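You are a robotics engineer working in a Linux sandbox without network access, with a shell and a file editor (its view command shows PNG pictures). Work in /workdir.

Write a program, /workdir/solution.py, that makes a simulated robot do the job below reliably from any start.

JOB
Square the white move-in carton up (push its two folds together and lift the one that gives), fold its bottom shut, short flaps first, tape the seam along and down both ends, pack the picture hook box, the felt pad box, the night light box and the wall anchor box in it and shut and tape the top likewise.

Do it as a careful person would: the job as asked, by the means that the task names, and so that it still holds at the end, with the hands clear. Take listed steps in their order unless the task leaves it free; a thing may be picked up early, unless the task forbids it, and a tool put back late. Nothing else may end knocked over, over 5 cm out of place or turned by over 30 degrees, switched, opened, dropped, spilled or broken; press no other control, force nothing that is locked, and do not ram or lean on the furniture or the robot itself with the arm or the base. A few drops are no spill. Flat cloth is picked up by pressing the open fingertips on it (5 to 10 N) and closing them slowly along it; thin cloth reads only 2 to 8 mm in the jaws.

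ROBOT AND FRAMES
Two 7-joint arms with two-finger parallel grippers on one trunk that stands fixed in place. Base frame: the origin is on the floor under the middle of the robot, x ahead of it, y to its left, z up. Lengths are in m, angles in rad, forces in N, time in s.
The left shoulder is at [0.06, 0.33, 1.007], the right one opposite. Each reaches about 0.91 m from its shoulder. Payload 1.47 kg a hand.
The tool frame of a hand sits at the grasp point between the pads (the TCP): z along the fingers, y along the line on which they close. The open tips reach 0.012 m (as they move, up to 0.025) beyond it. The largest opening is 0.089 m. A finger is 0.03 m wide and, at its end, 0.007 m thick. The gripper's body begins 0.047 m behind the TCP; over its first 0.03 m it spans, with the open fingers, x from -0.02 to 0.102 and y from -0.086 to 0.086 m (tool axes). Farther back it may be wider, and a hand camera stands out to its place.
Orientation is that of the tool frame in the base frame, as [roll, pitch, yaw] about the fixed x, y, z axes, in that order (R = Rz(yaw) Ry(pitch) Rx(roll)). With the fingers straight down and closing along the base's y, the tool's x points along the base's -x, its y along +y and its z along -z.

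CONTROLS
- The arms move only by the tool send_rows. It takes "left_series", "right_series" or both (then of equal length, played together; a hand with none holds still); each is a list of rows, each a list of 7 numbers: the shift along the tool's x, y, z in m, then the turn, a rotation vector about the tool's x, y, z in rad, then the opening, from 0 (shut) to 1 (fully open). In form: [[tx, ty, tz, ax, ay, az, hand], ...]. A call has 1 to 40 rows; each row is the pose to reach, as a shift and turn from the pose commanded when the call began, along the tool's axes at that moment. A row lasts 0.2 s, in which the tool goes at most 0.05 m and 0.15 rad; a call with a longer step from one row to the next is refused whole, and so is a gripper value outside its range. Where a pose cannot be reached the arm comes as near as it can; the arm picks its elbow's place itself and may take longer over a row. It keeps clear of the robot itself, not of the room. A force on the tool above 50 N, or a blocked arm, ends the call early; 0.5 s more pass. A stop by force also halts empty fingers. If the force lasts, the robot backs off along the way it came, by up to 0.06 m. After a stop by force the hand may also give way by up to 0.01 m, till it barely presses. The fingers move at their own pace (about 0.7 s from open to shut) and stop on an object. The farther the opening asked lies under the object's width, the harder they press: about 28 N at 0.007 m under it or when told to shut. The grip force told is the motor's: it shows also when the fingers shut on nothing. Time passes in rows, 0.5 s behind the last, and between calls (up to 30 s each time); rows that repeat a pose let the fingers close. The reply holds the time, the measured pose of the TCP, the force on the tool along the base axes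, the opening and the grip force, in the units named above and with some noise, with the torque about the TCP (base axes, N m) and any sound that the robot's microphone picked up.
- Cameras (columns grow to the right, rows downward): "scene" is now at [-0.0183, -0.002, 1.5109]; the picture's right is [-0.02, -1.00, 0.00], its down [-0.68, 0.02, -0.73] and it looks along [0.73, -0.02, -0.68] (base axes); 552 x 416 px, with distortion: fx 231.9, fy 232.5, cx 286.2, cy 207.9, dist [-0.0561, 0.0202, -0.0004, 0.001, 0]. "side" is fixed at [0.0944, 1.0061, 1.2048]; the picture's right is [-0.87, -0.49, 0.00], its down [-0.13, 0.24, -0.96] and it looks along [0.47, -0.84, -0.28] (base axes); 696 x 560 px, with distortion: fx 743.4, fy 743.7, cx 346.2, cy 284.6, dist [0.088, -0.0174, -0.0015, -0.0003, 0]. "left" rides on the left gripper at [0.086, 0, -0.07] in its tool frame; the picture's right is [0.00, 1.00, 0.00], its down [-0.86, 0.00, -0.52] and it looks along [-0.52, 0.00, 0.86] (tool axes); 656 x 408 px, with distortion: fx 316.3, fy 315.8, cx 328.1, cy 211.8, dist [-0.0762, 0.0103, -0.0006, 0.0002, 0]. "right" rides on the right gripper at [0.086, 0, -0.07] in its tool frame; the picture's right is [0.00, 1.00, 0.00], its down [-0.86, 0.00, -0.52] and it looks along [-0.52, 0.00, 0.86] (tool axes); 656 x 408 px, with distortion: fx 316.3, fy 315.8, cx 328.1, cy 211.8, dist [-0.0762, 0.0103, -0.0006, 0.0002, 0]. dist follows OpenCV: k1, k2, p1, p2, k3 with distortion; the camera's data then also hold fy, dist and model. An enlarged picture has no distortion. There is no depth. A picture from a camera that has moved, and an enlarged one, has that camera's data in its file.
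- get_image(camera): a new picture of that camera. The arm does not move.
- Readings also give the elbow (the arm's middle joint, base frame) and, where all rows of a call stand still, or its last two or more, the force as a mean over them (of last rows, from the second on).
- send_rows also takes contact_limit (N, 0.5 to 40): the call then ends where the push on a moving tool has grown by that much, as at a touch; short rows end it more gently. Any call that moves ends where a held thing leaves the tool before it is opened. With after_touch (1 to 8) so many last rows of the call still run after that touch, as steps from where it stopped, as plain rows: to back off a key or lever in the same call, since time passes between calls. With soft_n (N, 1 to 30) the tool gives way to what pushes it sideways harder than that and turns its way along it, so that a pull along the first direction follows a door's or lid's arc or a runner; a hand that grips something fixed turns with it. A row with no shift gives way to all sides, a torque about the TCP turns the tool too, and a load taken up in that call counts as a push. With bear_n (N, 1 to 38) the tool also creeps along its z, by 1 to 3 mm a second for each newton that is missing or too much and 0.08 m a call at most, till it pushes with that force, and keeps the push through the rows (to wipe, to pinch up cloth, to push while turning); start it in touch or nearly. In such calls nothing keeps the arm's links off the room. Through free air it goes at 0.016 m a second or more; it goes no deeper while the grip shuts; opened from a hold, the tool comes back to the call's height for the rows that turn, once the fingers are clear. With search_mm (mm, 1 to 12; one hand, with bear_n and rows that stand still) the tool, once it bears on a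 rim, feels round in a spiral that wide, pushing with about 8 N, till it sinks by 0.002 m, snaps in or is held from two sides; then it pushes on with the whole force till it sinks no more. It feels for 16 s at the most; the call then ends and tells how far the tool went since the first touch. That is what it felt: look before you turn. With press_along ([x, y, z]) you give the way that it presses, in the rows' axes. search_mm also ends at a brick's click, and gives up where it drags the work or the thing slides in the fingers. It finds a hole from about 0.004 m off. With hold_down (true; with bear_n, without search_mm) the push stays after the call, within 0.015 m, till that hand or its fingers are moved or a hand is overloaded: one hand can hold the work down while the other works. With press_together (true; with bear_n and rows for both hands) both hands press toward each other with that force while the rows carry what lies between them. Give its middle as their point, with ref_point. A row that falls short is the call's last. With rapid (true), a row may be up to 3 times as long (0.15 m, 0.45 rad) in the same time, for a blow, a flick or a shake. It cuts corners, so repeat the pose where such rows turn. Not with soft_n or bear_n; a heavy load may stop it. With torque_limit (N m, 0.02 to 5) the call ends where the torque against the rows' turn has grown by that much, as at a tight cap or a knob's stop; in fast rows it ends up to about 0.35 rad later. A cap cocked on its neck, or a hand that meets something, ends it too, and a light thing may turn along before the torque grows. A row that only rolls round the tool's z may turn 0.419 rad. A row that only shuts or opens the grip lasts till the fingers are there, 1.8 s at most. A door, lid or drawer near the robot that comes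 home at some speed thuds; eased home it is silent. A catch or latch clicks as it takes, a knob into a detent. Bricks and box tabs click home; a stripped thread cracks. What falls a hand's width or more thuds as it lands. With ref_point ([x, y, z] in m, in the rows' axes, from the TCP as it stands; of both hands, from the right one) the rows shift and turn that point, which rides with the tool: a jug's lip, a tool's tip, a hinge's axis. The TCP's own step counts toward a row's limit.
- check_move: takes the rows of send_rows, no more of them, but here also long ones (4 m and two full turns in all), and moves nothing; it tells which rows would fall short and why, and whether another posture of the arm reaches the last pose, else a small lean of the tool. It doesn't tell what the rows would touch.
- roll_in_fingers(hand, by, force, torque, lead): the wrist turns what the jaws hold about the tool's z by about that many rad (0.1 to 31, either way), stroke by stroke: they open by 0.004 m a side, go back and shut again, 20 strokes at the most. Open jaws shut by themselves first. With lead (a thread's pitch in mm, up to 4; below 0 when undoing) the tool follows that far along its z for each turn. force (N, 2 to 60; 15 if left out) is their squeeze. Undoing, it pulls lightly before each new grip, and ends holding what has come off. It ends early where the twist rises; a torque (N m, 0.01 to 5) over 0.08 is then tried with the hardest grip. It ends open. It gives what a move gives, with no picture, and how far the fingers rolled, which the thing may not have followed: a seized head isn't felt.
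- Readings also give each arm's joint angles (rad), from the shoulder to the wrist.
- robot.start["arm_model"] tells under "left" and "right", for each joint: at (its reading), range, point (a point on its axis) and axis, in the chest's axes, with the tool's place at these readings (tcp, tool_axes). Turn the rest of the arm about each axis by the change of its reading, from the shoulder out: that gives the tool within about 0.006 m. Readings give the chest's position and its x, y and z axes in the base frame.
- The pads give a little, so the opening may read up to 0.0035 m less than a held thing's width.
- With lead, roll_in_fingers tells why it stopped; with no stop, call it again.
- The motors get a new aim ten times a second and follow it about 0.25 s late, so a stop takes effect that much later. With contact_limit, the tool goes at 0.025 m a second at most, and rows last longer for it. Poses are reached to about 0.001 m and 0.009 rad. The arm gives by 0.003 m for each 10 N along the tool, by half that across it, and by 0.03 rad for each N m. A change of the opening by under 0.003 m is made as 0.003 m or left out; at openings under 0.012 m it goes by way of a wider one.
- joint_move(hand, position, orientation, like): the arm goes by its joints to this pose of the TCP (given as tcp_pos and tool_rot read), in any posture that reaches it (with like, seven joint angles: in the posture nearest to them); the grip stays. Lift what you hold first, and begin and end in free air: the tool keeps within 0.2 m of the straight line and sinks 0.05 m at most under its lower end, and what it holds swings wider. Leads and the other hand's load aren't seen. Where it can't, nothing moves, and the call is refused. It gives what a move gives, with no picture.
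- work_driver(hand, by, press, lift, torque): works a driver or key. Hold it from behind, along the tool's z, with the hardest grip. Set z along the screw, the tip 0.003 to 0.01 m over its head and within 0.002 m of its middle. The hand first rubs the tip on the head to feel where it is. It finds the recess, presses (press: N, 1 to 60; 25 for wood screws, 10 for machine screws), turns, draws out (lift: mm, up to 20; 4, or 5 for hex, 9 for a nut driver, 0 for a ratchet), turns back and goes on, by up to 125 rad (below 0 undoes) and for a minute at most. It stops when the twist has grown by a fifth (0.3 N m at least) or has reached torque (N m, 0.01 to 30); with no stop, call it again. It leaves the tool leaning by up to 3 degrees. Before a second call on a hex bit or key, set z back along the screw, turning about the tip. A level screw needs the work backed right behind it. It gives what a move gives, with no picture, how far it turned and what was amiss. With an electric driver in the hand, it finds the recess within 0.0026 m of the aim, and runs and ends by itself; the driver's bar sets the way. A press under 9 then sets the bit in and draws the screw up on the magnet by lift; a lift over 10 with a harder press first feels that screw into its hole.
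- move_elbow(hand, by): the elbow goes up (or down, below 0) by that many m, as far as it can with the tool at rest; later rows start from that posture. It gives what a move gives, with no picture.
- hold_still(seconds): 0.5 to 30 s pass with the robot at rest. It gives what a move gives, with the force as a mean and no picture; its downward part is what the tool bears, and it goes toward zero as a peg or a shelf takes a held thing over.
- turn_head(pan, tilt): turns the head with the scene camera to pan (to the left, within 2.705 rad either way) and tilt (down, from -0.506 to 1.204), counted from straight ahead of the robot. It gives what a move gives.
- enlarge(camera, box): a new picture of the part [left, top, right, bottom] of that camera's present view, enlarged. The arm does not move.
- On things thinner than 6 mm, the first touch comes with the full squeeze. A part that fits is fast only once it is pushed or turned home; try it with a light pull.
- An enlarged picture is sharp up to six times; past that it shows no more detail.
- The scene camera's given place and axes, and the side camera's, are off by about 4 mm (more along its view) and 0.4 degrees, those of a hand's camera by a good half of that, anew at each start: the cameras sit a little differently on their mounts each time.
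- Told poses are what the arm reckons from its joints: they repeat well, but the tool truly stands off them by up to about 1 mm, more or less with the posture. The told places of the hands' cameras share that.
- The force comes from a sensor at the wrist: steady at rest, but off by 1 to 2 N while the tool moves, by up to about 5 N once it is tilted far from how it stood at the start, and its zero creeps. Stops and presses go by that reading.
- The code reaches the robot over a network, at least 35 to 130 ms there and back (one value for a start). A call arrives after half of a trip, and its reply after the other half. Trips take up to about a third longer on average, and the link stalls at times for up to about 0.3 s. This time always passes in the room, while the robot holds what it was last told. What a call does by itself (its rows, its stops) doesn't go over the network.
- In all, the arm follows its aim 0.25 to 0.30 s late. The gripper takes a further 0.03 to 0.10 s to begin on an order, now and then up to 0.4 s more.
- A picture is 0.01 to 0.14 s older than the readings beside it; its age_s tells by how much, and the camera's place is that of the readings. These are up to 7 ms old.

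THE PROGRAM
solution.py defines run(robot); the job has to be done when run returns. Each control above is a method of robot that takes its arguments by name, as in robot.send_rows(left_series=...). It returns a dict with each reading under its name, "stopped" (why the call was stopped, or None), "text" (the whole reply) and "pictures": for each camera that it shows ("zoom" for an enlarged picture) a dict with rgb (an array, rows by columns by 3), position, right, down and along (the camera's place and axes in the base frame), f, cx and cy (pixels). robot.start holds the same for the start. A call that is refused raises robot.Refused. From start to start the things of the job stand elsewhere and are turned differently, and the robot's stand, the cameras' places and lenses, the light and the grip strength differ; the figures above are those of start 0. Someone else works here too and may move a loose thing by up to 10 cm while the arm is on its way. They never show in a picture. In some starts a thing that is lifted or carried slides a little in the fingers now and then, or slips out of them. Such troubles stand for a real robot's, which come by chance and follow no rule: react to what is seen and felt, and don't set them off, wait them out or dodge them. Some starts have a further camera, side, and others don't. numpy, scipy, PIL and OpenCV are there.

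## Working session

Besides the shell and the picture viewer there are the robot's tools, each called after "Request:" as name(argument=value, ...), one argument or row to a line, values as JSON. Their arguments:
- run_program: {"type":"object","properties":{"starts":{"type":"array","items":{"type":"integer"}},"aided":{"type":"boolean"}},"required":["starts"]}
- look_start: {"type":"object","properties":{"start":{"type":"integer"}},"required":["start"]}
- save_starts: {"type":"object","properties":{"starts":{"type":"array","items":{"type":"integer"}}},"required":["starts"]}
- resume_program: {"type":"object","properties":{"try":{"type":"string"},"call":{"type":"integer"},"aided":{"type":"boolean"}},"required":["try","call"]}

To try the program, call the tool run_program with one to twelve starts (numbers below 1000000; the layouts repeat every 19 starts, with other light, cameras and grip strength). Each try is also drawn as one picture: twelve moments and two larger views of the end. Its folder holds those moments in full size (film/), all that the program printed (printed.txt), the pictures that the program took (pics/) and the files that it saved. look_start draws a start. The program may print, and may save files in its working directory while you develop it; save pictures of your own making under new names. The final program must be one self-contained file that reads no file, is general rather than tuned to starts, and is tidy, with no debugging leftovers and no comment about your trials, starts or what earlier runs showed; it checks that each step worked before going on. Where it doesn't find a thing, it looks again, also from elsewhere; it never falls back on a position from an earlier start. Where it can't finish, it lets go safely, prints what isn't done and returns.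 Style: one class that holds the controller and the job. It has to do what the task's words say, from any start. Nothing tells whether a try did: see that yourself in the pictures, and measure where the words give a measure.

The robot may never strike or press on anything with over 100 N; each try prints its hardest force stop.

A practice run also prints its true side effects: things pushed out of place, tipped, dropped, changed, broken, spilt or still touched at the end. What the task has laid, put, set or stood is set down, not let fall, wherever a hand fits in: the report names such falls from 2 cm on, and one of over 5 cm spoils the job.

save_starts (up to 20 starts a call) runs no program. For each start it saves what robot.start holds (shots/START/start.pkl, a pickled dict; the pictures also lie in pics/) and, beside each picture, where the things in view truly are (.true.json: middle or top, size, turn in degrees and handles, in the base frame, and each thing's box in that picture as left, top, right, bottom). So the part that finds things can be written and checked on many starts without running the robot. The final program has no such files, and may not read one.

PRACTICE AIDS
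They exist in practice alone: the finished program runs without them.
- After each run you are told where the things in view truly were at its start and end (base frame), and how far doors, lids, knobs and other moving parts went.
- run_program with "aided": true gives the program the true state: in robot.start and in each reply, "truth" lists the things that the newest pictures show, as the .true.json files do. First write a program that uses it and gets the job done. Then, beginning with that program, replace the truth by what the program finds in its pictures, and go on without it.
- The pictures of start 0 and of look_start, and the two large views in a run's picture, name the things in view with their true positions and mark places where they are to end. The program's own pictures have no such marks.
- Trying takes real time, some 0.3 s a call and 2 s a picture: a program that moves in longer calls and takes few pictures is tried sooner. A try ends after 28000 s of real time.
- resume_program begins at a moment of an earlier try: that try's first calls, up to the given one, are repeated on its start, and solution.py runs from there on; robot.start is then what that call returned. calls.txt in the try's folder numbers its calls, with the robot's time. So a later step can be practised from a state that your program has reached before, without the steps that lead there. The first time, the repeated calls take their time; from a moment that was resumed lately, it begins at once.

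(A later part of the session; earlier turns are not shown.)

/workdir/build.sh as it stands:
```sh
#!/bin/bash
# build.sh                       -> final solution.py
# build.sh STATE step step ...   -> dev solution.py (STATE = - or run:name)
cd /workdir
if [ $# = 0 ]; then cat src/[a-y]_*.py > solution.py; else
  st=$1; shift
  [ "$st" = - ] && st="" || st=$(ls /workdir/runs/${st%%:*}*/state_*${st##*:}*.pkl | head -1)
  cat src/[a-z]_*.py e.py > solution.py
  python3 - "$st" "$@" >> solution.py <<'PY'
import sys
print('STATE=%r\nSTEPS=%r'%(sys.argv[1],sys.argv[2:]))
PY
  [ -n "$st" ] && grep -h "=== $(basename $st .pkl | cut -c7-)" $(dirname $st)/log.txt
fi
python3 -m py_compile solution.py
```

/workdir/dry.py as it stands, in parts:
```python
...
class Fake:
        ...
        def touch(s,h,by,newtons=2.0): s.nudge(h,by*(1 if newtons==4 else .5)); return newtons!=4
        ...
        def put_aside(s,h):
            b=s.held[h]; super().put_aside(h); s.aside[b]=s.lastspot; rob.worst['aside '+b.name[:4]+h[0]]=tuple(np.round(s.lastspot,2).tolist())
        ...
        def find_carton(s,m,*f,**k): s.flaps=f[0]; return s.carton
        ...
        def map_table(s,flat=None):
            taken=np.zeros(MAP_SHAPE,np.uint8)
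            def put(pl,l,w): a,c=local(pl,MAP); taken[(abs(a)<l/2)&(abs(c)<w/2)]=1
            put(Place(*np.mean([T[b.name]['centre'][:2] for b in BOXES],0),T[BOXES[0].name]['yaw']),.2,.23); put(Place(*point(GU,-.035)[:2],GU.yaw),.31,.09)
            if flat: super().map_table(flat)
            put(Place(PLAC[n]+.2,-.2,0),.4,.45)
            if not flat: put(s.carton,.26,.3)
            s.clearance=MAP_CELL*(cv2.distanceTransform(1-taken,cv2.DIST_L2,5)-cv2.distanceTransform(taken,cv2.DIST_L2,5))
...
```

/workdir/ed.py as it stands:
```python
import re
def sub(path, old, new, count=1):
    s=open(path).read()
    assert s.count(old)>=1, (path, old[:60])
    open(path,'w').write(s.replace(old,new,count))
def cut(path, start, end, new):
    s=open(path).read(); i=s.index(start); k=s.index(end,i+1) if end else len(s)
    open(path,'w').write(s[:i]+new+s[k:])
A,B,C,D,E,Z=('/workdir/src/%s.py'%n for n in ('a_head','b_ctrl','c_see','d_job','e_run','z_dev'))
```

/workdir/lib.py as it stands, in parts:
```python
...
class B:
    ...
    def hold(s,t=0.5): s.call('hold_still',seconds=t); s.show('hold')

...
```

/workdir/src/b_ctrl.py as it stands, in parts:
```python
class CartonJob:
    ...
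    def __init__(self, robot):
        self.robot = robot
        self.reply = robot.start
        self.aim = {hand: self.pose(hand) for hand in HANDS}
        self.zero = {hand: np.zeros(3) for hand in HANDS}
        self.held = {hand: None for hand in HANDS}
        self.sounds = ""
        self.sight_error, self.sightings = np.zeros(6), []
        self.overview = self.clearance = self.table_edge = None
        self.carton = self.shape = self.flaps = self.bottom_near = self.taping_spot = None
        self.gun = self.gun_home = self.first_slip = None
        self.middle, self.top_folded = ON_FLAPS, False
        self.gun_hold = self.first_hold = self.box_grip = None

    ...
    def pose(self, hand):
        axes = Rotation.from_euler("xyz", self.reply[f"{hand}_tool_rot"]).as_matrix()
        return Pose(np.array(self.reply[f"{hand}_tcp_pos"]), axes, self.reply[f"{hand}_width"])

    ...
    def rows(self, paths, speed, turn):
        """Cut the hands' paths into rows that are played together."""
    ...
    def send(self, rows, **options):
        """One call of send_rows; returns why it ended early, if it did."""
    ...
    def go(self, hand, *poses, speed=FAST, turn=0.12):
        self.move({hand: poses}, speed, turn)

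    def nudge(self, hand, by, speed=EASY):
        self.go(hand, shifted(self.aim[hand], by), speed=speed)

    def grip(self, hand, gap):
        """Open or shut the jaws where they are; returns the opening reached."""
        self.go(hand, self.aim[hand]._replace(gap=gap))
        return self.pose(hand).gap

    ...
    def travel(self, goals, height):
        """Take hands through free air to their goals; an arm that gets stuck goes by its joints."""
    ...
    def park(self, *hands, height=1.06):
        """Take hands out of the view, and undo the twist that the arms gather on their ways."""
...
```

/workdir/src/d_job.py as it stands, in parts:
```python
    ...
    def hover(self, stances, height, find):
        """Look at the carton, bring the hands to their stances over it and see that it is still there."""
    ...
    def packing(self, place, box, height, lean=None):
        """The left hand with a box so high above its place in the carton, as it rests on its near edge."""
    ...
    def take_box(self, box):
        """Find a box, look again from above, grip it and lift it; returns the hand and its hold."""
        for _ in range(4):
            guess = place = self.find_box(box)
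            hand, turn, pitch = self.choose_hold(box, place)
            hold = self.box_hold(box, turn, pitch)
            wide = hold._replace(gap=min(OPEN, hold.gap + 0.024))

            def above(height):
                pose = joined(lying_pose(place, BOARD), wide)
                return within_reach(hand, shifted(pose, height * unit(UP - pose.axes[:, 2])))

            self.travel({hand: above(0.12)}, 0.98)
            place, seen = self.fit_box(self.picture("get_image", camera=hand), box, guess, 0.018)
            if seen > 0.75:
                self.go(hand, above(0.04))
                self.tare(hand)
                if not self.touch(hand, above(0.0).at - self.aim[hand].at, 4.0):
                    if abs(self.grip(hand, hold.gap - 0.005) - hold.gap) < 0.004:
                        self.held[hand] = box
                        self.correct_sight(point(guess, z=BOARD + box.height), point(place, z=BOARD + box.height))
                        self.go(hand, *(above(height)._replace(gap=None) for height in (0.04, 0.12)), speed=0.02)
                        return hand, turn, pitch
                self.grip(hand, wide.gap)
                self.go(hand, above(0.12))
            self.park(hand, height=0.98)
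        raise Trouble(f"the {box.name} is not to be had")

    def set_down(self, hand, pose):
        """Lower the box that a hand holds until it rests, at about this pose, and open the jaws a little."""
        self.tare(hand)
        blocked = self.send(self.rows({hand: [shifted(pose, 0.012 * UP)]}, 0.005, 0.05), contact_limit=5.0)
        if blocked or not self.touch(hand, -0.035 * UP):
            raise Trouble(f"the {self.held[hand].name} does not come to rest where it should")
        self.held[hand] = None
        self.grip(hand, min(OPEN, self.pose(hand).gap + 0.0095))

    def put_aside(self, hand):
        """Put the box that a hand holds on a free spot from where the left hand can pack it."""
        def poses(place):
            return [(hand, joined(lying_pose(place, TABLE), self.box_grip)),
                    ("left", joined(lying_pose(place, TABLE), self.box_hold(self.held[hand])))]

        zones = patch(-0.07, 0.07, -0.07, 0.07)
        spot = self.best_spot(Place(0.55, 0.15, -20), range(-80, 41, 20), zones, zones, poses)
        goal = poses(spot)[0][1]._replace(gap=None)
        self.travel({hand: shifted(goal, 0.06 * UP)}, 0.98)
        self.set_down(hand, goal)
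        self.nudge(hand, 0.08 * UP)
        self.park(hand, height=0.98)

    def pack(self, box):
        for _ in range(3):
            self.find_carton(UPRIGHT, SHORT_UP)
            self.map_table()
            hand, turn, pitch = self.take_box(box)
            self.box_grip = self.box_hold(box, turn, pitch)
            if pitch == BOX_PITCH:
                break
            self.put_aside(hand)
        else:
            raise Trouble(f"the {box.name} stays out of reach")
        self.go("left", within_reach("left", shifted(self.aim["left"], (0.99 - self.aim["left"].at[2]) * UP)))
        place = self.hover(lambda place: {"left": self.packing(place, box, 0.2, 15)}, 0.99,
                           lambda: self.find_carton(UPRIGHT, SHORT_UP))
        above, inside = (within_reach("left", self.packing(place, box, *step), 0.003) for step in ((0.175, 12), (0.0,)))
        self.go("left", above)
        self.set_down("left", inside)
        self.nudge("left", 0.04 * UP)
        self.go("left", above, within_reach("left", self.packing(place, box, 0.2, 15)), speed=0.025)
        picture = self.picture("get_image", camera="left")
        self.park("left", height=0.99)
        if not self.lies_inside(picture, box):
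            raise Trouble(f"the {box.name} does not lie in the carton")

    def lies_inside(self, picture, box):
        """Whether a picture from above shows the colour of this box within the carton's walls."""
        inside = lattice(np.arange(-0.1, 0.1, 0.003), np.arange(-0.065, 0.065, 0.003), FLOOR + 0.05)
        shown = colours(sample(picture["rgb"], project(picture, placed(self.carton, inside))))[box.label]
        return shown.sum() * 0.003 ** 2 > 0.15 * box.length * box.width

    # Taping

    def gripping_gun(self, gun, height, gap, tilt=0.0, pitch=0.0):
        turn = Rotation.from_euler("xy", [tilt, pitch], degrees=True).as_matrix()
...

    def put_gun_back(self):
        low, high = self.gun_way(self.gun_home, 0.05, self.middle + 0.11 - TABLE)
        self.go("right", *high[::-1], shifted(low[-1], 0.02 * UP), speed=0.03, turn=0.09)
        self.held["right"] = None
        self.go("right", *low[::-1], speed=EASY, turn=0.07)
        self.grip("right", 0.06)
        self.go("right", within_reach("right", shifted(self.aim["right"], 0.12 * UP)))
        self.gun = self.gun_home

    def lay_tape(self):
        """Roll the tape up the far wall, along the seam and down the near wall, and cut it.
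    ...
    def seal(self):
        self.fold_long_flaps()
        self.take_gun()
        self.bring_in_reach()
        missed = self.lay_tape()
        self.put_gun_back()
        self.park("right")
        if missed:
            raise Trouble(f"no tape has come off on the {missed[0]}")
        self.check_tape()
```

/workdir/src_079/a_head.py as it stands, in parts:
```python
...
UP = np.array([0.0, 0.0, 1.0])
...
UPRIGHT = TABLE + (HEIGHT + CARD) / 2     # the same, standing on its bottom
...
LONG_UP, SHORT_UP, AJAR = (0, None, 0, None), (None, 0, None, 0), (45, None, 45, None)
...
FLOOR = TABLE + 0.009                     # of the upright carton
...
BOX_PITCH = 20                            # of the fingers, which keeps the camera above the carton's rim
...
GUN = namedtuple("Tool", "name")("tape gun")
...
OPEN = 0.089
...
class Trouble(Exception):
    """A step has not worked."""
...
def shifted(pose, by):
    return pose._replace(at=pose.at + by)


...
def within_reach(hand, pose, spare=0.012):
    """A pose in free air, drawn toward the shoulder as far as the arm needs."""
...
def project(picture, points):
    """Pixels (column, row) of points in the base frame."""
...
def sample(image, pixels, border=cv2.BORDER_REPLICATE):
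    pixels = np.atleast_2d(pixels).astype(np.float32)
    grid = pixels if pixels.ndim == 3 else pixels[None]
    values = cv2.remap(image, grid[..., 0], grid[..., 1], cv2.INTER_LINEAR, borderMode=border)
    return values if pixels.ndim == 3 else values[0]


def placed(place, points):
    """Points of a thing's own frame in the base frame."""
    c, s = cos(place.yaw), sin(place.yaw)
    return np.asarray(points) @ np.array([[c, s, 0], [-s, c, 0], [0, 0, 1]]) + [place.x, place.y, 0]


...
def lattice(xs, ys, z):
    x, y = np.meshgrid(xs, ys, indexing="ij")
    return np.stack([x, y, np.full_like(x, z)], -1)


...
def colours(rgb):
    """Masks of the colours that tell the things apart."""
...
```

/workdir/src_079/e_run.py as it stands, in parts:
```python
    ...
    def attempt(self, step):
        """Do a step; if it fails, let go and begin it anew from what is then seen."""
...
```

```bash
cd /workdir && python3 - <<'E'
from ed import *
cut(D,"        blocked = self.send(self.rows({hand: [shifted(pose, 0.012","        self.held[hand] = None\n        self.grip(hand, min(OPEN, self.pose(hand).gap + 0.0095",'''        rests = (self.send(self.rows({hand: [shifted(pose, 0.012 * UP)]}, 0.005, 0.05), contact_limit=5.0)
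                 or self.touch(hand, -0.035 * UP))
        if not rests or self.pose(hand).at[2] > pose.at[2] + 0.024:      # It may have slid down in the jaws.
            raise Trouble(f"the {self.held[hand].name} does not come to rest where it should")
''')
sub(D,"                        self.held[hand] = box\n","                        self.held[hand], self.box_grip, self.last_box = box, hold, box\n")
sub(D,"                        return hand, turn, pitch\n","                        return hand, pitch\n")
sub(D,'grip it and lift it; returns the hand and its hold."""','grip it and lift it; returns the hand and its pitch."""')
cut(D,"    def pack(self, box):","    # Taping",'''    def pack(self, box):
        for _ in range(3):
            self.find_carton(UPRIGHT, SHORT_UP)
            if box == self.last_box and self.lies_inside(box):
                return
            self.map_table()
            hand, pitch = self.take_box(box)
            if pitch == BOX_PITCH:
                break
            self.put_aside(hand)
        else:
            raise Trouble(f"the {box.name} stays out of reach")
        self.go("left", within_reach("left", shifted(self.aim["left"], (0.99 - self.aim["left"].at[2]) * UP)))
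        place = self.hover(lambda place: {"left": self.packing(place, box, 0.2, 15)}, 0.99,
                           lambda: self.find_carton(UPRIGHT, SHORT_UP))
        above, inside = (within_reach("left", self.packing(place, box, *step), 0.003) for step in ((0.175, 12), (0.0,)))
        self.go("left", above)
        self.set_down("left", inside)
        self.nudge("left", 0.04 * UP)
        self.go("left", above, speed=0.025)
        if not self.lies_inside(box):
            raise Trouble(f"the {box.name} does not lie in the carton")

    def lies_inside(self, box):
        """Whether the left hand's camera sees the colour of this box within the carton's walls."""
        self.travel({"left": self.packing(self.carton, box, 0.2, 15)}, 0.99)
        picture = self.picture("get_image", camera="left")
        self.park("left", height=0.99)
        inside = lattice(np.arange(-0.1, 0.1, 0.003), np.arange(-0.065, 0.065, 0.003), FLOOR + 0.05)
        shown = colours(sample(picture["rgb"], project(picture, placed(self.carton, inside))))[box.label]
        return shown.sum() * 0.003 ** 2 > 0.15 * box.length * box.width

''')
sub(D,"        self.nudge(hand, 0.08 * UP)\n        self.park(hand, height=0.98)\n","        self.last_box = None\n        self.nudge(hand, 0.08 * UP)\n        self.park(hand, height=0.98)\n")
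sub(B,"self.gun_hold = self.first_hold = self.box_grip = None","self.gun_hold = self.first_hold = self.box_grip = self.last_box = None")
sub(D,"    def put_gun_back(self):\n","    def put_gun_back(self):\n        if self.held[\"right\"] != GUN:\n            return\n")
sub(D,"        missed = self.lay_tape()\n        self.put_gun_back()\n","        missed = self.lay_tape()\n        self.attempt(self.put_gun_back)\n")
E
grep -h 'note inside' runs/079_*/log.txt | awk '{k=$3; v=$NF; if(!(k in mn)||v<mn[k])mn[k]=v; if(v>mx[k])mx[k]=v} END{for(k in mn)print k,mn[k],mx[k]}'; ./build.sh - 0: && python3 -W ignore dry.py 3 5
```

```text
night 0.43475274725274726 0.5892857142857142
felt 0.453125 0.5379464285714286
wall 0.5984999999999999 0.6795
picture 0.6247654784240151 0.6986397748592871
3 362 sw=(0.62,-0.18,-14.0) tu=(0.6,-0.18,-10.0) aside walll=(0.58,0.28,-20.0)
5 364 sw=(0.64,-0.14,-14.0) tu=(0.64,-0.13,-14.0) aside nighl=(0.62,0.26,-20.0) aside walll=(0.62,0.26,-20.0)
```

Request:
run_program(
  starts=[50,51,52,53,54,55,57,59,60,62,63,65],
)

```text
start 50: the program ran to its end; ended at 931 s after 472 calls; force stops 0; side effects: none; picture: runs/083_start50/film.png
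truly, at the start (base frame, m): white move-in carton middle [0.59, -0.28, 0.742], turned -90.0 degrees; picture hook box middle [0.62, 0.228, 0.766], turned -90.0 degrees; white move-in carton inside top [0.545, -0.28, 0.818], turned -90.0 degrees; felt pad box middle [0.62, 0.112, 0.763], turned -90.0 degrees; night light box middle [0.72, 0.228, 0.768], turned -90.0 degrees; wall anchor box middle [0.72, 0.112, 0.765], turned -90.0 degrees; white move-in carton left bottom flap middle [0.505, -0.245, 0.748], turned to 0.0 degrees (shut 90.0, open 0.0); white move-in carton front bottom flap middle [0.501, -0.28, 0.742], turned to 0.0 degrees (shut 90.0, open 0.0); white move-in carton left wall middle [0.59, -0.245, 0.748], turned to 2.0 degrees (shut 90.0, open 0.0); white move-in carton back bottom flap middle [0.501, -0.43, 0.751], turned to 0.0 degrees (shut 90.0, open 0.0); white move-in carton back wall middle [0.59, -0.43, 0.751], turned to 178.0 degrees (shut 90.0, open 0.0); white move-in carton right bottom flap middle [0.505, -0.465, 0.744], turned to -0.0 degrees (shut 90.0, open 0.0); white move-in carton left top flap middle [0.675, -0.245, 0.748], turned to 0.0 degrees (shut 90.0, open 0.0); white move-in carton front top flap middle [0.679, -0.28, 0.742], turned to 0.0 degrees (shut 90.0, open 0.0); white move-in carton right wall middle [0.59, -0.465, 0.744], turned to 2.0 degrees (shut 90.0, open 0.0); white move-in carton back top flap middle [0.679, -0.43, 0.751], turned to 0.0 degrees (shut 90.0, open 0.0)
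truly, at the end (base frame, m): white move-in carton middle [0.56, -0.202, 0.792], turned 155.0 degrees; picture hook box middle [0.625, -0.172, 0.764], turned -113.0 degrees; white move-in carton inside top [0.593, -0.132, 0.748], turned 155.0 degrees; felt pad box middle [0.564, -0.141, 0.76], turned -115.0 degrees; night light box middle [0.632, -0.173, 0.8], turned -115.0 degrees; wall anchor box middle [0.568, -0.144, 0.79], turned -115.0 degrees; red tape gun middle [0.619, -0.625, 0.769], turned 0.0 degrees
truly, parts that move: white move-in carton left bottom flap turns from 90 (shut) to 0 (open) degrees: 0 at the start, 0 to 157.3 on the way, 89.7 at the end; white move-in carton front bottom flap turns from 90 (shut) to 0 (open) degrees: 0 at the start, -0.3 to 90.4 on the way, 90 at the end; white move-in carton left wall turns from 90 (shut) to 0 (open) degrees: 2 at the start, 2 to 135 on the way, 87.7 at the end; white move-in carton back bottom flap turns from 90 (shut) to 0 (open) degrees: 0 at the start, -1.5 to 90.4 on the way, 90 at the end; white move-in carton back wall turns from 90 (shut) to 0 (open) degrees: 178 at the start, 45 to 178 on the way, 92.3 at the end; white move-in carton right bottom flap turns from 90 (shut) to 0 (open) degrees: -0 at the start, -0 to 148.7 on the way, 89.7 at the end; white move-in carton left top flap turns from 90 (shut) to 0 (open) degrees: 0 at the start, 0 to 104.8 on the way, 90 at the end; white move-in carton front top flap turns from 90 (shut) to 0 (open) degrees: 0 at the start, -108.9 to 90.3 on the way, 90.3 at the end

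start 51: the program ran to its end; ended at 972 s after 482 calls; force stops 0; side effects: none; picture: runs/083_start51/film.png
truly, at the start (base frame, m): white move-in carton middle [0.6, -0.183, 0.742], turned -91.0 degrees; picture hook box middle [0.696, 0.106, 0.766], turned 179.0 degrees; white move-in carton inside top [0.556, -0.183, 0.818], turned -91.0 degrees; felt pad box middle [0.58, 0.109, 0.763], turned 179.0 degrees; night light box middle [0.694, 0.006, 0.768], turned 179.0 degrees; wall anchor box middle [0.578, 0.009, 0.765], turned 179.0 degrees; white move-in carton back bottom flap middle [0.51, -0.332, 0.751], turned to 0.0 degrees (shut 90.0, open 0.0); white move-in carton front bottom flap middle [0.512, -0.182, 0.742], turned to 0.0 degrees (shut 90.0, open 0.0); white move-in carton left bottom flap middle [0.516, -0.147, 0.748], turned to 0.0 degrees (shut 90.0, open 0.0); white move-in carton right bottom flap middle [0.513, -0.367, 0.744], turned to -0.0 degrees (shut 90.0, open 0.0); white move-in carton back wall middle [0.598, -0.333, 0.751], turned to 178.0 degrees (shut 90.0, open 0.0); spares board middle [0.637, 0.058, 0.744], turned 179.0 degrees; white move-in carton left wall middle [0.601, -0.148, 0.748], turned to 2.0 degrees (shut 90.0, open 0.0); white move-in carton right wall middle [0.598, -0.368, 0.744], turned to 2.0 degrees (shut 90.0, open 0.0); white move-in carton back top flap middle [0.687, -0.334, 0.751], turned to 0.0 degrees (shut 90.0, open 0.0); white move-in carton front top flap middle [0.689, -0.184, 0.742], turned to 0.0 degrees (shut 90.0, open 0.0)
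truly, at the end (base frame, m): white move-in carton middle [0.593, -0.266, 0.792], turned 165.0 degrees; picture hook box middle [0.657, -0.216, 0.764], turned 76.0 degrees; white move-in carton inside top [0.613, -0.191, 0.748], turned 165.0 degrees; felt pad box middle [0.588, -0.201, 0.76], turned 75.0 degrees; night light box middle [0.658, -0.218, 0.8], turned 75.0 degrees; wall anchor box middle [0.587, -0.204, 0.79], turned -104.0 degrees
truly, parts that move: white move-in carton back bottom flap turns from 90 (shut) to 0 (open) degrees: 0 at the start, -1.5 to 90.3 on the way, 90 at the end; white move-in carton front bottom flap turns from 90 (shut) to 0 (open) degrees: 0 at the start, -0.2 to 90.3 on the way, 90 at the end; white move-in carton left bottom flap turns from 90 (shut) to 0 (open) degrees: 0 at the start, 0 to 160.4 on the way, 89.7 at the end; white move-in carton right bottom flap turns from 90 (shut) to 0 (open) degrees: -0 at the start, -0 to 148.7 on the way, 89.7 at the end; white move-in carton back wall turns from 90 (shut) to 0 (open) degrees: 178 at the start, 45 to 178 on the way, 92.4 at the end; white move-in carton left wall turns from 90 (shut) to 0 (open) degrees: 2 at the start, 2 to 135 on the way, 87.6 at the end; white move-in carton right wall turns from 90 (shut) to 0 (open) degrees: 2 at the start, 2 to 135 on the way, 87.6 at the end; white move-in carton back top flap turns from 90 (shut) to 0 (open) degrees: 0 at the start, -59.2 to 90.9 on the way, 90.3 at the end

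start 52: the program ran to its end; ended at 973 s after 489 calls; force stops 0; side effects: none; picture: runs/083_start52/film.png
truly, at the start (base frame, m): white move-in carton middle [0.596, -0.222, 0.742], turned -68.0 degrees; picture hook box middle [0.61, 0.174, 0.766], turned -134.0 degrees; white move-in carton inside top [0.555, -0.238, 0.818], turned -68.0 degrees; felt pad box middle [0.53, 0.09, 0.763], turned -134.0 degrees; night light box middle [0.682, 0.105, 0.768], turned -134.0 degrees; wall anchor box middle [0.602, 0.021, 0.765], turned -134.0 degrees; white move-in carton left bottom flap middle [0.504, -0.221, 0.748], turned to 0.0 degrees (shut 90.0, open 0.0); spares board middle [0.606, 0.097, 0.744], turned -134.0 degrees; white move-in carton front bottom flap middle [0.514, -0.255, 0.742], turned to 0.0 degrees (shut 90.0, open 0.0); white move-in carton left wall middle [0.583, -0.189, 0.748], turned to 2.0 degrees (shut 90.0, open 0.0); white move-in carton back bottom flap middle [0.569, -0.394, 0.751], turned to 0.0 degrees (shut 90.0, open 0.0); white move-in carton left top flap middle [0.662, -0.158, 0.748], turned to 0.0 degrees (shut 90.0, open 0.0); white move-in carton right bottom flap middle [0.586, -0.425, 0.744], turned to -0.0 degrees (shut 90.0, open 0.0); white move-in carton back wall middle [0.652, -0.361, 0.751], turned to 178.0 degrees (shut 90.0, open 0.0); white move-in carton front top flap middle [0.679, -0.189, 0.742], turned to 0.0 degrees (shut 90.0, open 0.0)
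truly, at the end (base frame, m): white move-in carton middle [0.563, -0.29, 0.792], turned 171.0 degrees; picture hook box middle [0.619, -0.242, 0.764], turned 81.0 degrees; white move-in carton inside top [0.574, -0.214, 0.748], turned 171.0 degrees; felt pad box middle [0.55, -0.236, 0.76], turned -98.0 degrees; night light box middle [0.62, -0.243, 0.8], turned 82.0 degrees; wall anchor box middle [0.551, -0.235, 0.79], turned -99.0 degrees; red tape gun middle [0.606, -0.559, 0.769], turned -2.0 degrees
truly, parts that move: white move-in carton left bottom flap turns from 90 (shut) to 0 (open) degrees: 0 at the start, 0 to 160.5 on the way, 89.7 at the end; white move-in carton front bottom flap turns from 90 (shut) to 0 (open) degrees: 0 at the start, 0 to 90.5 on the way, 90 at the end; white move-in carton left wall turns from 90 (shut) to 0 (open) degrees: 2 at the start, 2 to 135 on the way, 88.2 at the end; white move-in carton back bottom flap turns from 90 (shut) to 0 (open) degrees: 0 at the start, -1.5 to 90.4 on the way, 90 at the end; white move-in carton left top flap turns from 90 (shut) to 0 (open) degrees: 0 at the start, 0 to 104.6 on the way, 90 at the end; white move-in carton right bottom flap turns from 90 (shut) to 0 (open) degrees: -0 at the start, -0 to 149.2 on the way, 89.7 at the end; white move-in carton back wall turns from 90 (shut) to 0 (open) degrees: 178 at the start, 45 to 178 on the way, 91.8 at the end; white move-in carton front top flap turns from 90 (shut) to 0 (open) degrees: 0 at the start, -108.7 to 90.3 on the way, 90.3 at the end

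start 53: the program ran to its end; ended at 958 s after 483 calls; force stops 0; side effects: none; picture: runs/083_start53/film.png
truly, at the start (base frame, m): white move-in carton middle [0.709, -0.347, 0.742], turned 90.0 degrees; picture hook box middle [0.682, 0.032, 0.766], turned 79.0 degrees; white move-in carton inside top [0.754, -0.347, 0.818], turned 90.0 degrees; felt pad box middle [0.704, 0.145, 0.763], turned 79.0 degrees; night light box middle [0.584, 0.05, 0.768], turned 79.0 degrees; wall anchor box middle [0.606, 0.164, 0.765], turned 79.0 degrees; spares board middle [0.644, 0.098, 0.744], turned 79.0 degrees; white move-in carton front top flap middle [0.62, -0.347, 0.742], turned to 0.0 degrees (shut 90.0, open 0.0); white move-in carton left top flap middle [0.624, -0.382, 0.748], turned to 0.0 degrees (shut 90.0, open 0.0); white move-in carton back top flap middle [0.62, -0.197, 0.751], turned to 0.0 degrees (shut 90.0, open 0.0); white move-in carton right top flap middle [0.624, -0.162, 0.744], turned to -0.0 degrees (shut 90.0, open 0.0); white move-in carton left wall middle [0.709, -0.382, 0.748], turned to 2.0 degrees (shut 90.0, open 0.0); white move-in carton back wall middle [0.709, -0.197, 0.751], turned to 178.0 degrees (shut 90.0, open 0.0)
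truly, at the end (base frame, m): white move-in carton middle [0.641, -0.092, 0.792], turned -13.0 degrees; picture hook box middle [0.672, -0.198, 0.764], turned 78.0 degrees; white move-in carton inside top [0.624, -0.167, 0.748], turned -13.0 degrees; felt pad box middle [0.603, -0.182, 0.76], turned 77.0 degrees; night light box middle [0.675, -0.2, 0.8], turned 77.0 degrees; wall anchor box middle [0.609, -0.182, 0.79], turned 77.0 degrees
truly, parts that move: white move-in carton front top flap turns from 90 (shut) to 0 (open) degrees: 0 at the start, -59.2 to 90.8 on the way, 90.3 at the end; white move-in carton left top flap turns from 90 (shut) to 0 (open) degrees: 0 at the start, 0 to 112.4 on the way, 90 at the end; white move-in carton back top flap turns from 90 (shut) to 0 (open) degrees: 0 at the start, -108.6 to 90.3 on the way, 90.3 at the end; white move-in carton right top flap turns from 90 (shut) to 0 (open) degrees: -0 at the start, -0 to 104.6 on the way, 90 at the end; white move-in carton left wall turns from 90 (shut) to 0 (open) degrees: 2 at the start, 2 to 135 on the way, 87.6 at the end; white move-in carton back wall turns from 90 (shut) to 0 (open) degrees: 178 at the start, 45 to 178 on the way, 92.4 at the end; white move-in carton right wall turns from 90 (shut) to 0 (open) degrees: 2 at the start, 2 to 135 on the way, 87.6 at the end; white move-in carton back bottom flap turns from 90 (shut) to 0 (open) degrees: 0 at the start, 0 to 90.5 on the way, 90 at the end

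start 54: the program ran to its end; ended at 1639 s after 853 calls; force stops 0; side effects: none; picture: runs/083_start54/film.png
truly, at the start (base frame, m): white move-in carton middle [0.625, -0.072, 0.742], turned -79.0 degrees; picture hook box middle [0.588, 0.306, 0.766], turned -56.0 degrees; white move-in carton inside top [0.581, -0.08, 0.818], turned -79.0 degrees; felt pad box middle [0.653, 0.21, 0.763], turned -56.0 degrees; night light box middle [0.67, 0.363, 0.768], turned -56.0 degrees; wall anchor box middle [0.736, 0.267, 0.765], turned -56.0 degrees; spares board middle [0.662, 0.286, 0.744], turned -56.0 degrees; white move-in carton left bottom flap middle [0.535, -0.053, 0.748], turned to 0.0 degrees (shut 90.0, open 0.0); white move-in carton front bottom flap middle [0.538, -0.089, 0.742], turned to 0.0 degrees (shut 90.0, open 0.0); white move-in carton back bottom flap middle [0.566, -0.236, 0.751], turned to 0.0 degrees (shut 90.0, open 0.0); white move-in carton left wall middle [0.619, -0.037, 0.748], turned to 2.0 degrees (shut 90.0, open 0.0); white move-in carton right bottom flap middle [0.577, -0.27, 0.744], turned to -0.0 degrees (shut 90.0, open 0.0); white move-in carton back wall middle [0.654, -0.219, 0.751], turned to 178.0 degrees (shut 90.0, open 0.0); white move-in carton right wall middle [0.66, -0.254, 0.744], turned to 2.0 degrees (shut 90.0, open 0.0); white move-in carton left top flap middle [0.702, -0.021, 0.748], turned to 0.0 degrees (shut 90.0, open 0.0); white move-in carton front top flap middle [0.713, -0.055, 0.742], turned to 0.0 degrees (shut 90.0, open 0.0)
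truly, at the end (base frame, m): white move-in carton middle [0.619, -0.242, 0.792], turned 159.0 degrees; picture hook box middle [0.686, -0.203, 0.764], turned -112.0 degrees; white move-in carton inside top [0.647, -0.17, 0.748], turned 159.0 degrees; felt pad box middle [0.624, -0.18, 0.759], turned -110.0 degrees; night light box middle [0.691, -0.206, 0.8], turned -112.0 degrees; wall anchor box middle [0.628, -0.184, 0.79], turned -110.0 degrees
truly, parts that move: white move-in carton left bottom flap turns from 90 (shut) to 0 (open) degrees: 0 at the start, 0 to 157.1 on the way, 89.7 at the end; white move-in carton front bottom flap turns from 90 (shut) to 0 (open) degrees: 0 at the start, 0 to 90.3 on the way, 90 at the end; white move-in carton back bottom flap turns from 90 (shut) to 0 (open) degrees: 0 at the start, -1.5 to 90.3 on the way, 90 at the end; white move-in carton left wall turns from 90 (shut) to 0 (open) degrees: 2 at the start, 2 to 135 on the way, 88.3 at the end; white move-in carton right bottom flap turns from 90 (shut) to 0 (open) degrees: -0 at the start, -0 to 147.4 on the way, 89.7 at the end; white move-in carton back wall turns from 90 (shut) to 0 (open) degrees: 178 at the start, 45 to 178 on the way, 91.7 at the end; white move-in carton right wall turns from 90 (shut) to 0 (open) degrees: 2 at the start, 2 to 135 on the way, 88.3 at the end; white move-in carton left top flap turns from 90 (shut) to 0 (open) degrees: 0 at the start, 0 to 8.8 on the way, 1.3 at the end

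start 55: the program ran to its end; ended at 917 s after 458 calls; force stops 0; side effects: none; picture: runs/083_start55/film.png
truly, at the start (base frame, m): white move-in carton middle [0.552, -0.173, 0.742], turned -69.0 degrees; picture hook box middle [0.616, 0.187, 0.766], turned 106.0 degrees; white move-in carton inside top [0.511, -0.188, 0.818], turned -69.0 degrees; felt pad box middle [0.584, 0.299, 0.763], turned 106.0 degrees; night light box middle [0.52, 0.16, 0.768], turned 106.0 degrees; wall anchor box middle [0.488, 0.271, 0.765], turned 106.0 degrees; white move-in carton left bottom flap middle [0.46, -0.17, 0.748], turned to 0.0 degrees (shut 90.0, open 0.0); spares board middle [0.552, 0.229, 0.744], turned 106.0 degrees; white move-in carton front bottom flap middle [0.469, -0.204, 0.742], turned to 0.0 degrees (shut 90.0, open 0.0); white move-in carton left wall middle [0.54, -0.14, 0.748], turned to 2.0 degrees (shut 90.0, open 0.0); white move-in carton back bottom flap middle [0.522, -0.344, 0.751], turned to 0.0 degrees (shut 90.0, open 0.0); white move-in carton back wall middle [0.605, -0.313, 0.751], turned to 178.0 degrees (shut 90.0, open 0.0); white move-in carton left top flap middle [0.619, -0.11, 0.748], turned to 0.0 degrees (shut 90.0, open 0.0); white move-in carton front top flap middle [0.635, -0.141, 0.742], turned to 0.0 degrees (shut 90.0, open 0.0); white move-in carton back top flap middle [0.688, -0.282, 0.751], turned to 0.0 degrees (shut 90.0, open 0.0)
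truly, at the end (base frame, m): white move-in carton middle [0.577, -0.187, 0.792], turned 157.0 degrees; picture hook box middle [0.643, -0.152, 0.764], turned 68.0 degrees; white move-in carton inside top [0.607, -0.116, 0.748], turned 157.0 degrees; felt pad box middle [0.578, -0.125, 0.76], turned 69.0 degrees; night light box middle [0.65, -0.154, 0.8], turned 68.0 degrees; wall anchor box middle [0.585, -0.127, 0.79], turned 68.0 degrees; red tape gun middle [0.602, -0.528, 0.769], turned 19.0 degrees
truly, parts that move: white move-in carton left bottom flap turns from 90 (shut) to 0 (open) degrees: 0 at the start, 0 to 157.8 on the way, 89.7 at the end; white move-in carton front bottom flap turns from 90 (shut) to 0 (open) degrees: 0 at the start, -0.6 to 90.3 on the way, 90 at the end; white move-in carton left wall turns from 90 (shut) to 0 (open) degrees: 2 at the start, 2 to 135 on the way, 88 at the end; white move-in carton back bottom flap turns from 90 (shut) to 0 (open) degrees: 0 at the start, -1.5 to 90.3 on the way, 90 at the end; white move-in carton back wall turns from 90 (shut) to 0 (open) degrees: 178 at the start, 45 to 178 on the way, 92 at the end; white move-in carton left top flap turns from 90 (shut) to 0 (open) degrees: 0 at the start, 0 to 104.9 on the way, 90 at the end; white move-in carton front top flap turns from 90 (shut) to 0 (open) degrees: 0 at the start, -108.9 to 90.3 on the way, 90.3 at the end; white move-in carton back top flap turns from 90 (shut) to 0 (open) degrees: 0 at the start, -59.3 to 90.9 on the way, 90.3 at the end

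start 57: the program ran to its end; ended at 928 s after 462 calls; force stops 0; side effects: none; picture: runs/083_start57/film.png
truly, at the start (base frame, m): picture hook box middle [0.805, 0.281, 0.766], turned -172.0 degrees; white move-in carton inside top [0.645, -0.23, 0.818], turned -90.0 degrees; felt pad box middle [0.69, 0.264, 0.763], turned -172.0 degrees; night light box middle [0.82, 0.182, 0.768], turned -172.0 degrees; wall anchor box middle [0.705, 0.165, 0.765], turned -172.0 degrees; white move-in carton left bottom flap middle [0.605, -0.195, 0.748], turned to 0.0 degrees (shut 90.0, open 0.0); white move-in carton front bottom flap middle [0.601, -0.23, 0.742], turned to 0.0 degrees (shut 90.0, open 0.0); white move-in carton back bottom flap middle [0.601, -0.38, 0.751], turned to 0.0 degrees (shut 90.0, open 0.0); white move-in carton right bottom flap middle [0.605, -0.415, 0.744], turned to -0.0 degrees (shut 90.0, open 0.0); white move-in carton left wall middle [0.69, -0.195, 0.748], turned to 2.0 degrees (shut 90.0, open 0.0)
truly, at the end (base frame, m): white move-in carton middle [0.616, -0.236, 0.792], turned 164.0 degrees; picture hook box middle [0.681, -0.194, 0.764], turned 75.0 degrees; white move-in carton inside top [0.637, -0.163, 0.748], turned 164.0 degrees; felt pad box middle [0.61, -0.178, 0.76], turned 74.0 degrees; night light box middle [0.68, -0.198, 0.8], turned 75.0 degrees; wall anchor box middle [0.612, -0.179, 0.79], turned 74.0 degrees
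truly, parts that move: white move-in carton left bottom flap turns from 90 (shut) to 0 (open) degrees: 0 at the start, 0 to 162 on the way, 89.7 at the end; white move-in carton front bottom flap turns from 90 (shut) to 0 (open) degrees: 0 at the start, -0.1 to 90.6 on the way, 90 at the end; white move-in carton back bottom flap turns from 90 (shut) to 0 (open) degrees: 0 at the start, -1.5 to 90.4 on the way, 90 at the end; white move-in carton right bottom flap turns from 90 (shut) to 0 (open) degrees: -0 at the start, -0 to 149.1 on the way, 89.7 at the end; white move-in carton left wall turns from 90 (shut) to 0 (open) degrees: 2 at the start, 2 to 135 on the way, 88.2 at the end; white move-in carton back wall turns from 90 (shut) to 0 (open) degrees: 178 at the start, 45 to 178 on the way, 91.8 at the end; white move-in carton right wall turns from 90 (shut) to 0 (open) degrees: 2 at the start, 2 to 135 on the way, 88.2 at the end; white move-in carton back top flap turns from 90 (shut) to 0 (open) degrees: 0 at the start, -59.3 to 91 on the way, 90.3 at the end

start 59: the program ran to its end; ended at 921 s after 451 calls; force stops 0; side effects: none; picture: runs/083_start59/film.png
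truly, at the start (base frame, m): picture hook box middle [0.672, 0.096, 0.766], turned 56.0 degrees; white move-in carton inside top [0.644, -0.146, 0.818], turned -96.0 degrees; felt pad box middle [0.738, 0.192, 0.763], turned 56.0 degrees; night light box middle [0.59, 0.153, 0.768], turned 56.0 degrees; wall anchor box middle [0.655, 0.248, 0.765], turned 56.0 degrees; white move-in carton front bottom flap middle [0.6, -0.141, 0.742], turned to 0.0 degrees (shut 90.0, open 0.0); white move-in carton left bottom flap middle [0.608, -0.106, 0.748], turned to 0.0 degrees (shut 90.0, open 0.0); white move-in carton back bottom flap middle [0.583, -0.29, 0.751], turned to 0.0 degrees (shut 90.0, open 0.0); white move-in carton right bottom flap middle [0.583, -0.325, 0.744], turned to -0.0 degrees (shut 90.0, open 0.0); white move-in carton left wall middle [0.692, -0.116, 0.748], turned to 2.0 degrees (shut 90.0, open 0.0); white move-in carton back wall middle [0.671, -0.3, 0.751], turned to 178.0 degrees (shut 90.0, open 0.0); white move-in carton right wall middle [0.667, -0.335, 0.744], turned to 2.0 degrees (shut 90.0, open 0.0)
truly, at the end (base frame, m): white move-in carton middle [0.612, -0.228, 0.792], turned 163.0 degrees; picture hook box middle [0.674, -0.185, 0.764], turned 74.0 degrees; white move-in carton inside top [0.635, -0.155, 0.748], turned 163.0 degrees; felt pad box middle [0.606, -0.167, 0.76], turned -106.0 degrees; night light box middle [0.676, -0.188, 0.8], turned 72.0 degrees; wall anchor box middle [0.61, -0.168, 0.79], turned -107.0 degrees
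truly, parts that move: white move-in carton front bottom flap turns from 90 (shut) to 0 (open) degrees: 0 at the start, -0.4 to 90.5 on the way, 90 at the end; white move-in carton left bottom flap turns from 90 (shut) to 0 (open) degrees: 0 at the start, 0 to 158.3 on the way, 89.7 at the end; white move-in carton back bottom flap turns from 90 (shut) to 0 (open) degrees: 0 at the start, -1.5 to 90.4 on the way, 90 at the end; white move-in carton right bottom flap turns from 90 (shut) to 0 (open) degrees: -0 at the start, -0 to 147.9 on the way, 89.7 at the end; white move-in carton left wall turns from 90 (shut) to 0 (open) degrees: 2 at the start, 2 to 135 on the way, 87.6 at the end; white move-in carton back wall turns from 90 (shut) to 0 (open) degrees: 178 at the start, 45 to 178 on the way, 92.4 at the end; white move-in carton right wall turns from 90 (shut) to 0 (open) degrees: 2 at the start, 2 to 135 on the way, 87.6 at the end; white move-in carton back top flap turns from 90 (shut) to 0 (open) degrees: 0 at the start, -58.9 to 90.9 on the way, 90.3 at the end

start 60: the program ran to its end; ended at 1036 s after 500 calls; force stops 0; side effects: none; picture: runs/083_start60/film.png
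truly, at the start (base frame, m): picture hook box middle [0.651, 0.128, 0.766], turned -91.0 degrees; white move-in carton inside top [0.553, -0.322, 0.818], turned -79.0 degrees; felt pad box middle [0.649, 0.012, 0.763], turned -91.0 degrees; night light box middle [0.751, 0.125, 0.768], turned -91.0 degrees; wall anchor box middle [0.749, 0.009, 0.765], turned -91.0 degrees; white move-in carton left bottom flap middle [0.507, -0.295, 0.748], turned to 0.0 degrees (shut 90.0, open 0.0); white move-in carton front bottom flap middle [0.509, -0.33, 0.742], turned to 0.0 degrees (shut 90.0, open 0.0); white move-in carton back bottom flap middle [0.538, -0.477, 0.751], turned to 0.0 degrees (shut 90.0, open 0.0); white move-in carton left wall middle [0.59, -0.279, 0.748], turned to 2.0 degrees (shut 90.0, open 0.0); white move-in carton right bottom flap middle [0.548, -0.511, 0.744], turned to -0.0 degrees (shut 90.0, open 0.0); white move-in carton back wall middle [0.625, -0.46, 0.751], turned to 178.0 degrees (shut 90.0, open 0.0)
truly, at the end (base frame, m): white move-in carton middle [0.59, -0.27, 0.792], turned 168.0 degrees; picture hook box middle [0.646, -0.228, 0.764], turned -100.0 degrees; white move-in carton inside top [0.606, -0.195, 0.748], turned 168.0 degrees; felt pad box middle [0.578, -0.212, 0.76], turned -102.0 degrees; night light box middle [0.656, -0.229, 0.8], turned -101.0 degrees; wall anchor box middle [0.584, -0.212, 0.79], turned 78.0 degrees
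truly, parts that move: white move-in carton left bottom flap turns from 90 (shut) to 0 (open) degrees: 0 at the start, 0 to 160.5 on the way, 89.7 at the end; white move-in carton front bottom flap turns from 90 (shut) to 0 (open) degrees: 0 at the start, -0.4 to 90.4 on the way, 90 at the end; white move-in carton back bottom flap turns from 90 (shut) to 0 (open) degrees: 0 at the start, -1.5 to 90.4 on the way, 90 at the end; white move-in carton left wall turns from 90 (shut) to 0 (open) degrees: 2 at the start, 2 to 135 on the way, 87.8 at the end; white move-in carton right bottom flap turns from 90 (shut) to 0 (open) degrees: -0 at the start, -0 to 149.2 on the way, 89.7 at the end; white move-in carton back wall turns from 90 (shut) to 0 (open) degrees: 178 at the start, 45 to 178 on the way, 92.2 at the end; white move-in carton right wall turns from 90 (shut) to 0 (open) degrees: 2 at the start, 2 to 135 on the way, 87.8 at the end; white move-in carton front top flap turns from 90 (shut) to 0 (open) degrees: 0 at the start, -108.5 to 90.3 on the way, 90.3 at the end

start 62: the program ran to its end; ended at 1072 s after 511 calls; force stops 0; side effects: none; picture: runs/083_start62/film.png
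truly, at the start (base frame, m): white move-in carton middle [0.635, -0.15, 0.742], turned -87.0 degrees; picture hook box middle [0.794, 0.209, 0.766], turned -127.0 degrees; white move-in carton inside top [0.591, -0.152, 0.818], turned -87.0 degrees; felt pad box middle [0.724, 0.117, 0.763], turned -127.0 degrees; night light box middle [0.874, 0.149, 0.768], turned -127.0 degrees; wall anchor box middle [0.804, 0.056, 0.765], turned -127.0 degrees; white move-in carton back bottom flap middle [0.554, -0.304, 0.751], turned to 0.0 degrees (shut 90.0, open 0.0); white move-in carton right bottom flap middle [0.559, -0.339, 0.744], turned to -0.0 degrees (shut 90.0, open 0.0); white move-in carton front bottom flap middle [0.547, -0.154, 0.742], turned to 0.0 degrees (shut 90.0, open 0.0); white move-in carton left bottom flap middle [0.549, -0.119, 0.748], turned to 0.0 degrees (shut 90.0, open 0.0); white move-in carton back wall middle [0.643, -0.3, 0.751], turned to 178.0 degrees (shut 90.0, open 0.0); white move-in carton right wall middle [0.644, -0.335, 0.744], turned to 2.0 degrees (shut 90.0, open 0.0); white move-in carton left wall middle [0.634, -0.115, 0.748], turned to 2.0 degrees (shut 90.0, open 0.0); white move-in carton back top flap middle [0.731, -0.295, 0.751], turned to 0.0 degrees (shut 90.0, open 0.0); white move-in carton right top flap middle [0.729, -0.33, 0.744], turned to -0.0 degrees (shut 90.0, open 0.0); white move-in carton front top flap middle [0.724, -0.145, 0.742], turned to 0.0 degrees (shut 90.0, open 0.0)
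truly, at the end (base frame, m): white move-in carton middle [0.615, -0.231, 0.792], turned 163.0 degrees; picture hook box middle [0.679, -0.192, 0.764], turned 72.0 degrees; white move-in carton inside top [0.637, -0.158, 0.748], turned 163.0 degrees; felt pad box middle [0.613, -0.167, 0.76], turned 74.0 degrees; night light box middle [0.684, -0.191, 0.8], turned 74.0 degrees; wall anchor box middle [0.614, -0.171, 0.79], turned 73.0 degrees
truly, parts that move: white move-in carton back bottom flap turns from 90 (shut) to 0 (open) degrees: 0 at the start, -1.5 to 90.4 on the way, 90 at the end; white move-in carton right bottom flap turns from 90 (shut) to 0 (open) degrees: -0 at the start, -0 to 150.8 on the way, 89.7 at the end; white move-in carton front bottom flap turns from 90 (shut) to 0 (open) degrees: 0 at the start, 0 to 90.4 on the way, 90 at the end; white move-in carton left bottom flap turns from 90 (shut) to 0 (open) degrees: 0 at the start, 0 to 155.9 on the way, 89.7 at the end; white move-in carton back wall turns from 90 (shut) to 0 (open) degrees: 178 at the start, 45 to 178 on the way, 92.1 at the end; white move-in carton right wall turns from 90 (shut) to 0 (open) degrees: 2 at the start, 2 to 135 on the way, 87.9 at the end; white move-in carton left wall turns from 90 (shut) to 0 (open) degrees: 2 at the start, 2 to 135 on the way, 87.9 at the end; white move-in carton back top flap turns from 90 (shut) to 0 (open) degrees: 0 at the start, -59.3 to 90.9 on the way, 90.3 at the end

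start 63: the program ran to its end; ended at 933 s after 446 calls; force stops 0; side effects: none; picture: runs/083_start63/film.png
truly, at the start (base frame, m): white move-in carton middle [0.666, -0.107, 0.742], turned -107.0 degrees; picture hook box middle [0.506, 0.244, 0.766], turned -17.0 degrees; white move-in carton inside top [0.624, -0.094, 0.818], turned -107.0 degrees; felt pad box middle [0.617, 0.21, 0.763], turned -17.0 degrees; night light box middle [0.536, 0.34, 0.768], turned -17.0 degrees; wall anchor box middle [0.647, 0.305, 0.765], turned -17.0 degrees; white move-in carton back bottom flap middle [0.537, -0.224, 0.751], turned to 0.0 degrees (shut 90.0, open 0.0); white move-in carton right bottom flap middle [0.531, -0.259, 0.744], turned to -0.0 degrees (shut 90.0, open 0.0); spares board middle [0.577, 0.275, 0.744], turned -17.0 degrees; white move-in carton front bottom flap middle [0.581, -0.081, 0.742], turned to 0.0 degrees (shut 90.0, open 0.0); white move-in carton left bottom flap middle [0.595, -0.048, 0.748], turned to 0.0 degrees (shut 90.0, open 0.0); white move-in carton back wall middle [0.622, -0.25, 0.751], turned to 178.0 degrees (shut 90.0, open 0.0); white move-in carton left wall middle [0.677, -0.073, 0.748], turned to 2.0 degrees (shut 90.0, open 0.0); white move-in carton back top flap middle [0.707, -0.276, 0.751], turned to 0.0 degrees (shut 90.0, open 0.0)
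truly, at the end (base frame, m): white move-in carton middle [0.617, -0.23, 0.792], turned 163.0 degrees; picture hook box middle [0.679, -0.189, 0.764], turned 74.0 degrees; white move-in carton inside top [0.639, -0.156, 0.748], turned 163.0 degrees; felt pad box middle [0.611, -0.174, 0.76], turned -106.0 degrees; night light box middle [0.682, -0.191, 0.8], turned -106.0 degrees; wall anchor box middle [0.616, -0.173, 0.79], turned -106.0 degrees; red tape gun middle [0.649, -0.517, 0.769], turned 21.0 degrees
truly, parts that move: white move-in carton back bottom flap turns from 90 (shut) to 0 (open) degrees: 0 at the start, -1.5 to 90.4 on the way, 90 at the end; white move-in carton right bottom flap turns from 90 (shut) to 0 (open) degrees: -0 at the start, -0 to 155.7 on the way, 89.7 at the end; white move-in carton front bottom flap turns from 90 (shut) to 0 (open) degrees: 0 at the start, -0.4 to 90.3 on the way, 90 at the end; white move-in carton left bottom flap turns from 90 (shut) to 0 (open) degrees: 0 at the start, 0 to 148.3 on the way, 89.7 at the end; white move-in carton back wall turns from 90 (shut) to 0 (open) degrees: 178 at the start, 45 to 178 on the way, 92.4 at the end; white move-in carton left wall turns from 90 (shut) to 0 (open) degrees: 2 at the start, 2 to 135 on the way, 87.6 at the end; white move-in carton back top flap turns from 90 (shut) to 0 (open) degrees: 0 at the start, -59.6 to 90.9 on the way, 90.3 at the end; white move-in carton front top flap turns from 90 (shut) to 0 (open) degrees: 0 at the start, -108.8 to 90.3 on the way, 90.3 at the end

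start 65: the program ran to its end; ended at 964 s after 460 calls; force stops 0; side effects: none; picture: runs/083_start65/film.png
truly, at the start (base frame, m): white move-in carton middle [0.69, -0.18, 0.742], turned -90.0 degrees; picture hook box middle [0.639, 0.158, 0.766], turned 39.0 degrees; white move-in carton inside top [0.645, -0.18, 0.818], turned -90.0 degrees; felt pad box middle [0.73, 0.23, 0.763], turned 39.0 degrees; night light box middle [0.577, 0.235, 0.768], turned 39.0 degrees; wall anchor box middle [0.667, 0.308, 0.765], turned 39.0 degrees; white move-in carton front bottom flap middle [0.601, -0.18, 0.742], turned to 0.0 degrees (shut 90.0, open 0.0); white move-in carton left bottom flap middle [0.605, -0.145, 0.748], turned to 0.0 degrees (shut 90.0, open 0.0); white move-in carton back bottom flap middle [0.601, -0.33, 0.751], turned to 0.0 degrees (shut 90.0, open 0.0); spares board middle [0.653, 0.233, 0.744], turned 39.0 degrees; white move-in carton right bottom flap middle [0.605, -0.365, 0.744], turned to -0.0 degrees (shut 90.0, open 0.0); white move-in carton left wall middle [0.69, -0.145, 0.748], turned to 2.0 degrees (shut 90.0, open 0.0); white move-in carton back wall middle [0.69, -0.33, 0.751], turned to 178.0 degrees (shut 90.0, open 0.0)
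truly, at the end (base frame, m): white move-in carton middle [0.612, -0.233, 0.792], turned 163.0 degrees; picture hook box middle [0.675, -0.191, 0.764], turned -107.0 degrees; white move-in carton inside top [0.635, -0.159, 0.748], turned 163.0 degrees; felt pad box middle [0.602, -0.177, 0.76], turned -109.0 degrees; night light box middle [0.677, -0.198, 0.8], turned -106.0 degrees; wall anchor box middle [0.604, -0.178, 0.79], turned -107.0 degrees
truly, parts that move: white move-in carton front bottom flap turns from 90 (shut) to 0 (open) degrees: 0 at the start, -0.1 to 90.3 on the way, 90 at the end; white move-in carton left bottom flap turns from 90 (shut) to 0 (open) degrees: 0 at the start, 0 to 160.8 on the way, 89.7 at the end; white move-in carton back bottom flap turns from 90 (shut) to 0 (open) degrees: 0 at the start, -2.3 to 90.3 on the way, 90 at the end; white move-in carton right bottom flap turns from 90 (shut) to 0 (open) degrees: -0 at the start, -0.3 to 144.2 on the way, 89.7 at the end; white move-in carton left wall turns from 90 (shut) to 0 (open) degrees: 2 at the start, 2 to 135 on the way, 89.5 at the end; white move-in carton back wall turns from 90 (shut) to 0 (open) degrees: 178 at the start, 45 to 178 on the way, 90.5 at the end; white move-in carton back top flap turns from 90 (shut) to 0 (open) degrees: 0 at the start, -58.9 to 91.4 on the way, 90.3 at the end; white move-in carton front top flap turns from 90 (shut) to 0 (open) degrees: 0 at the start, -107.9 to 90.3 on the way, 90.3 at the end
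```

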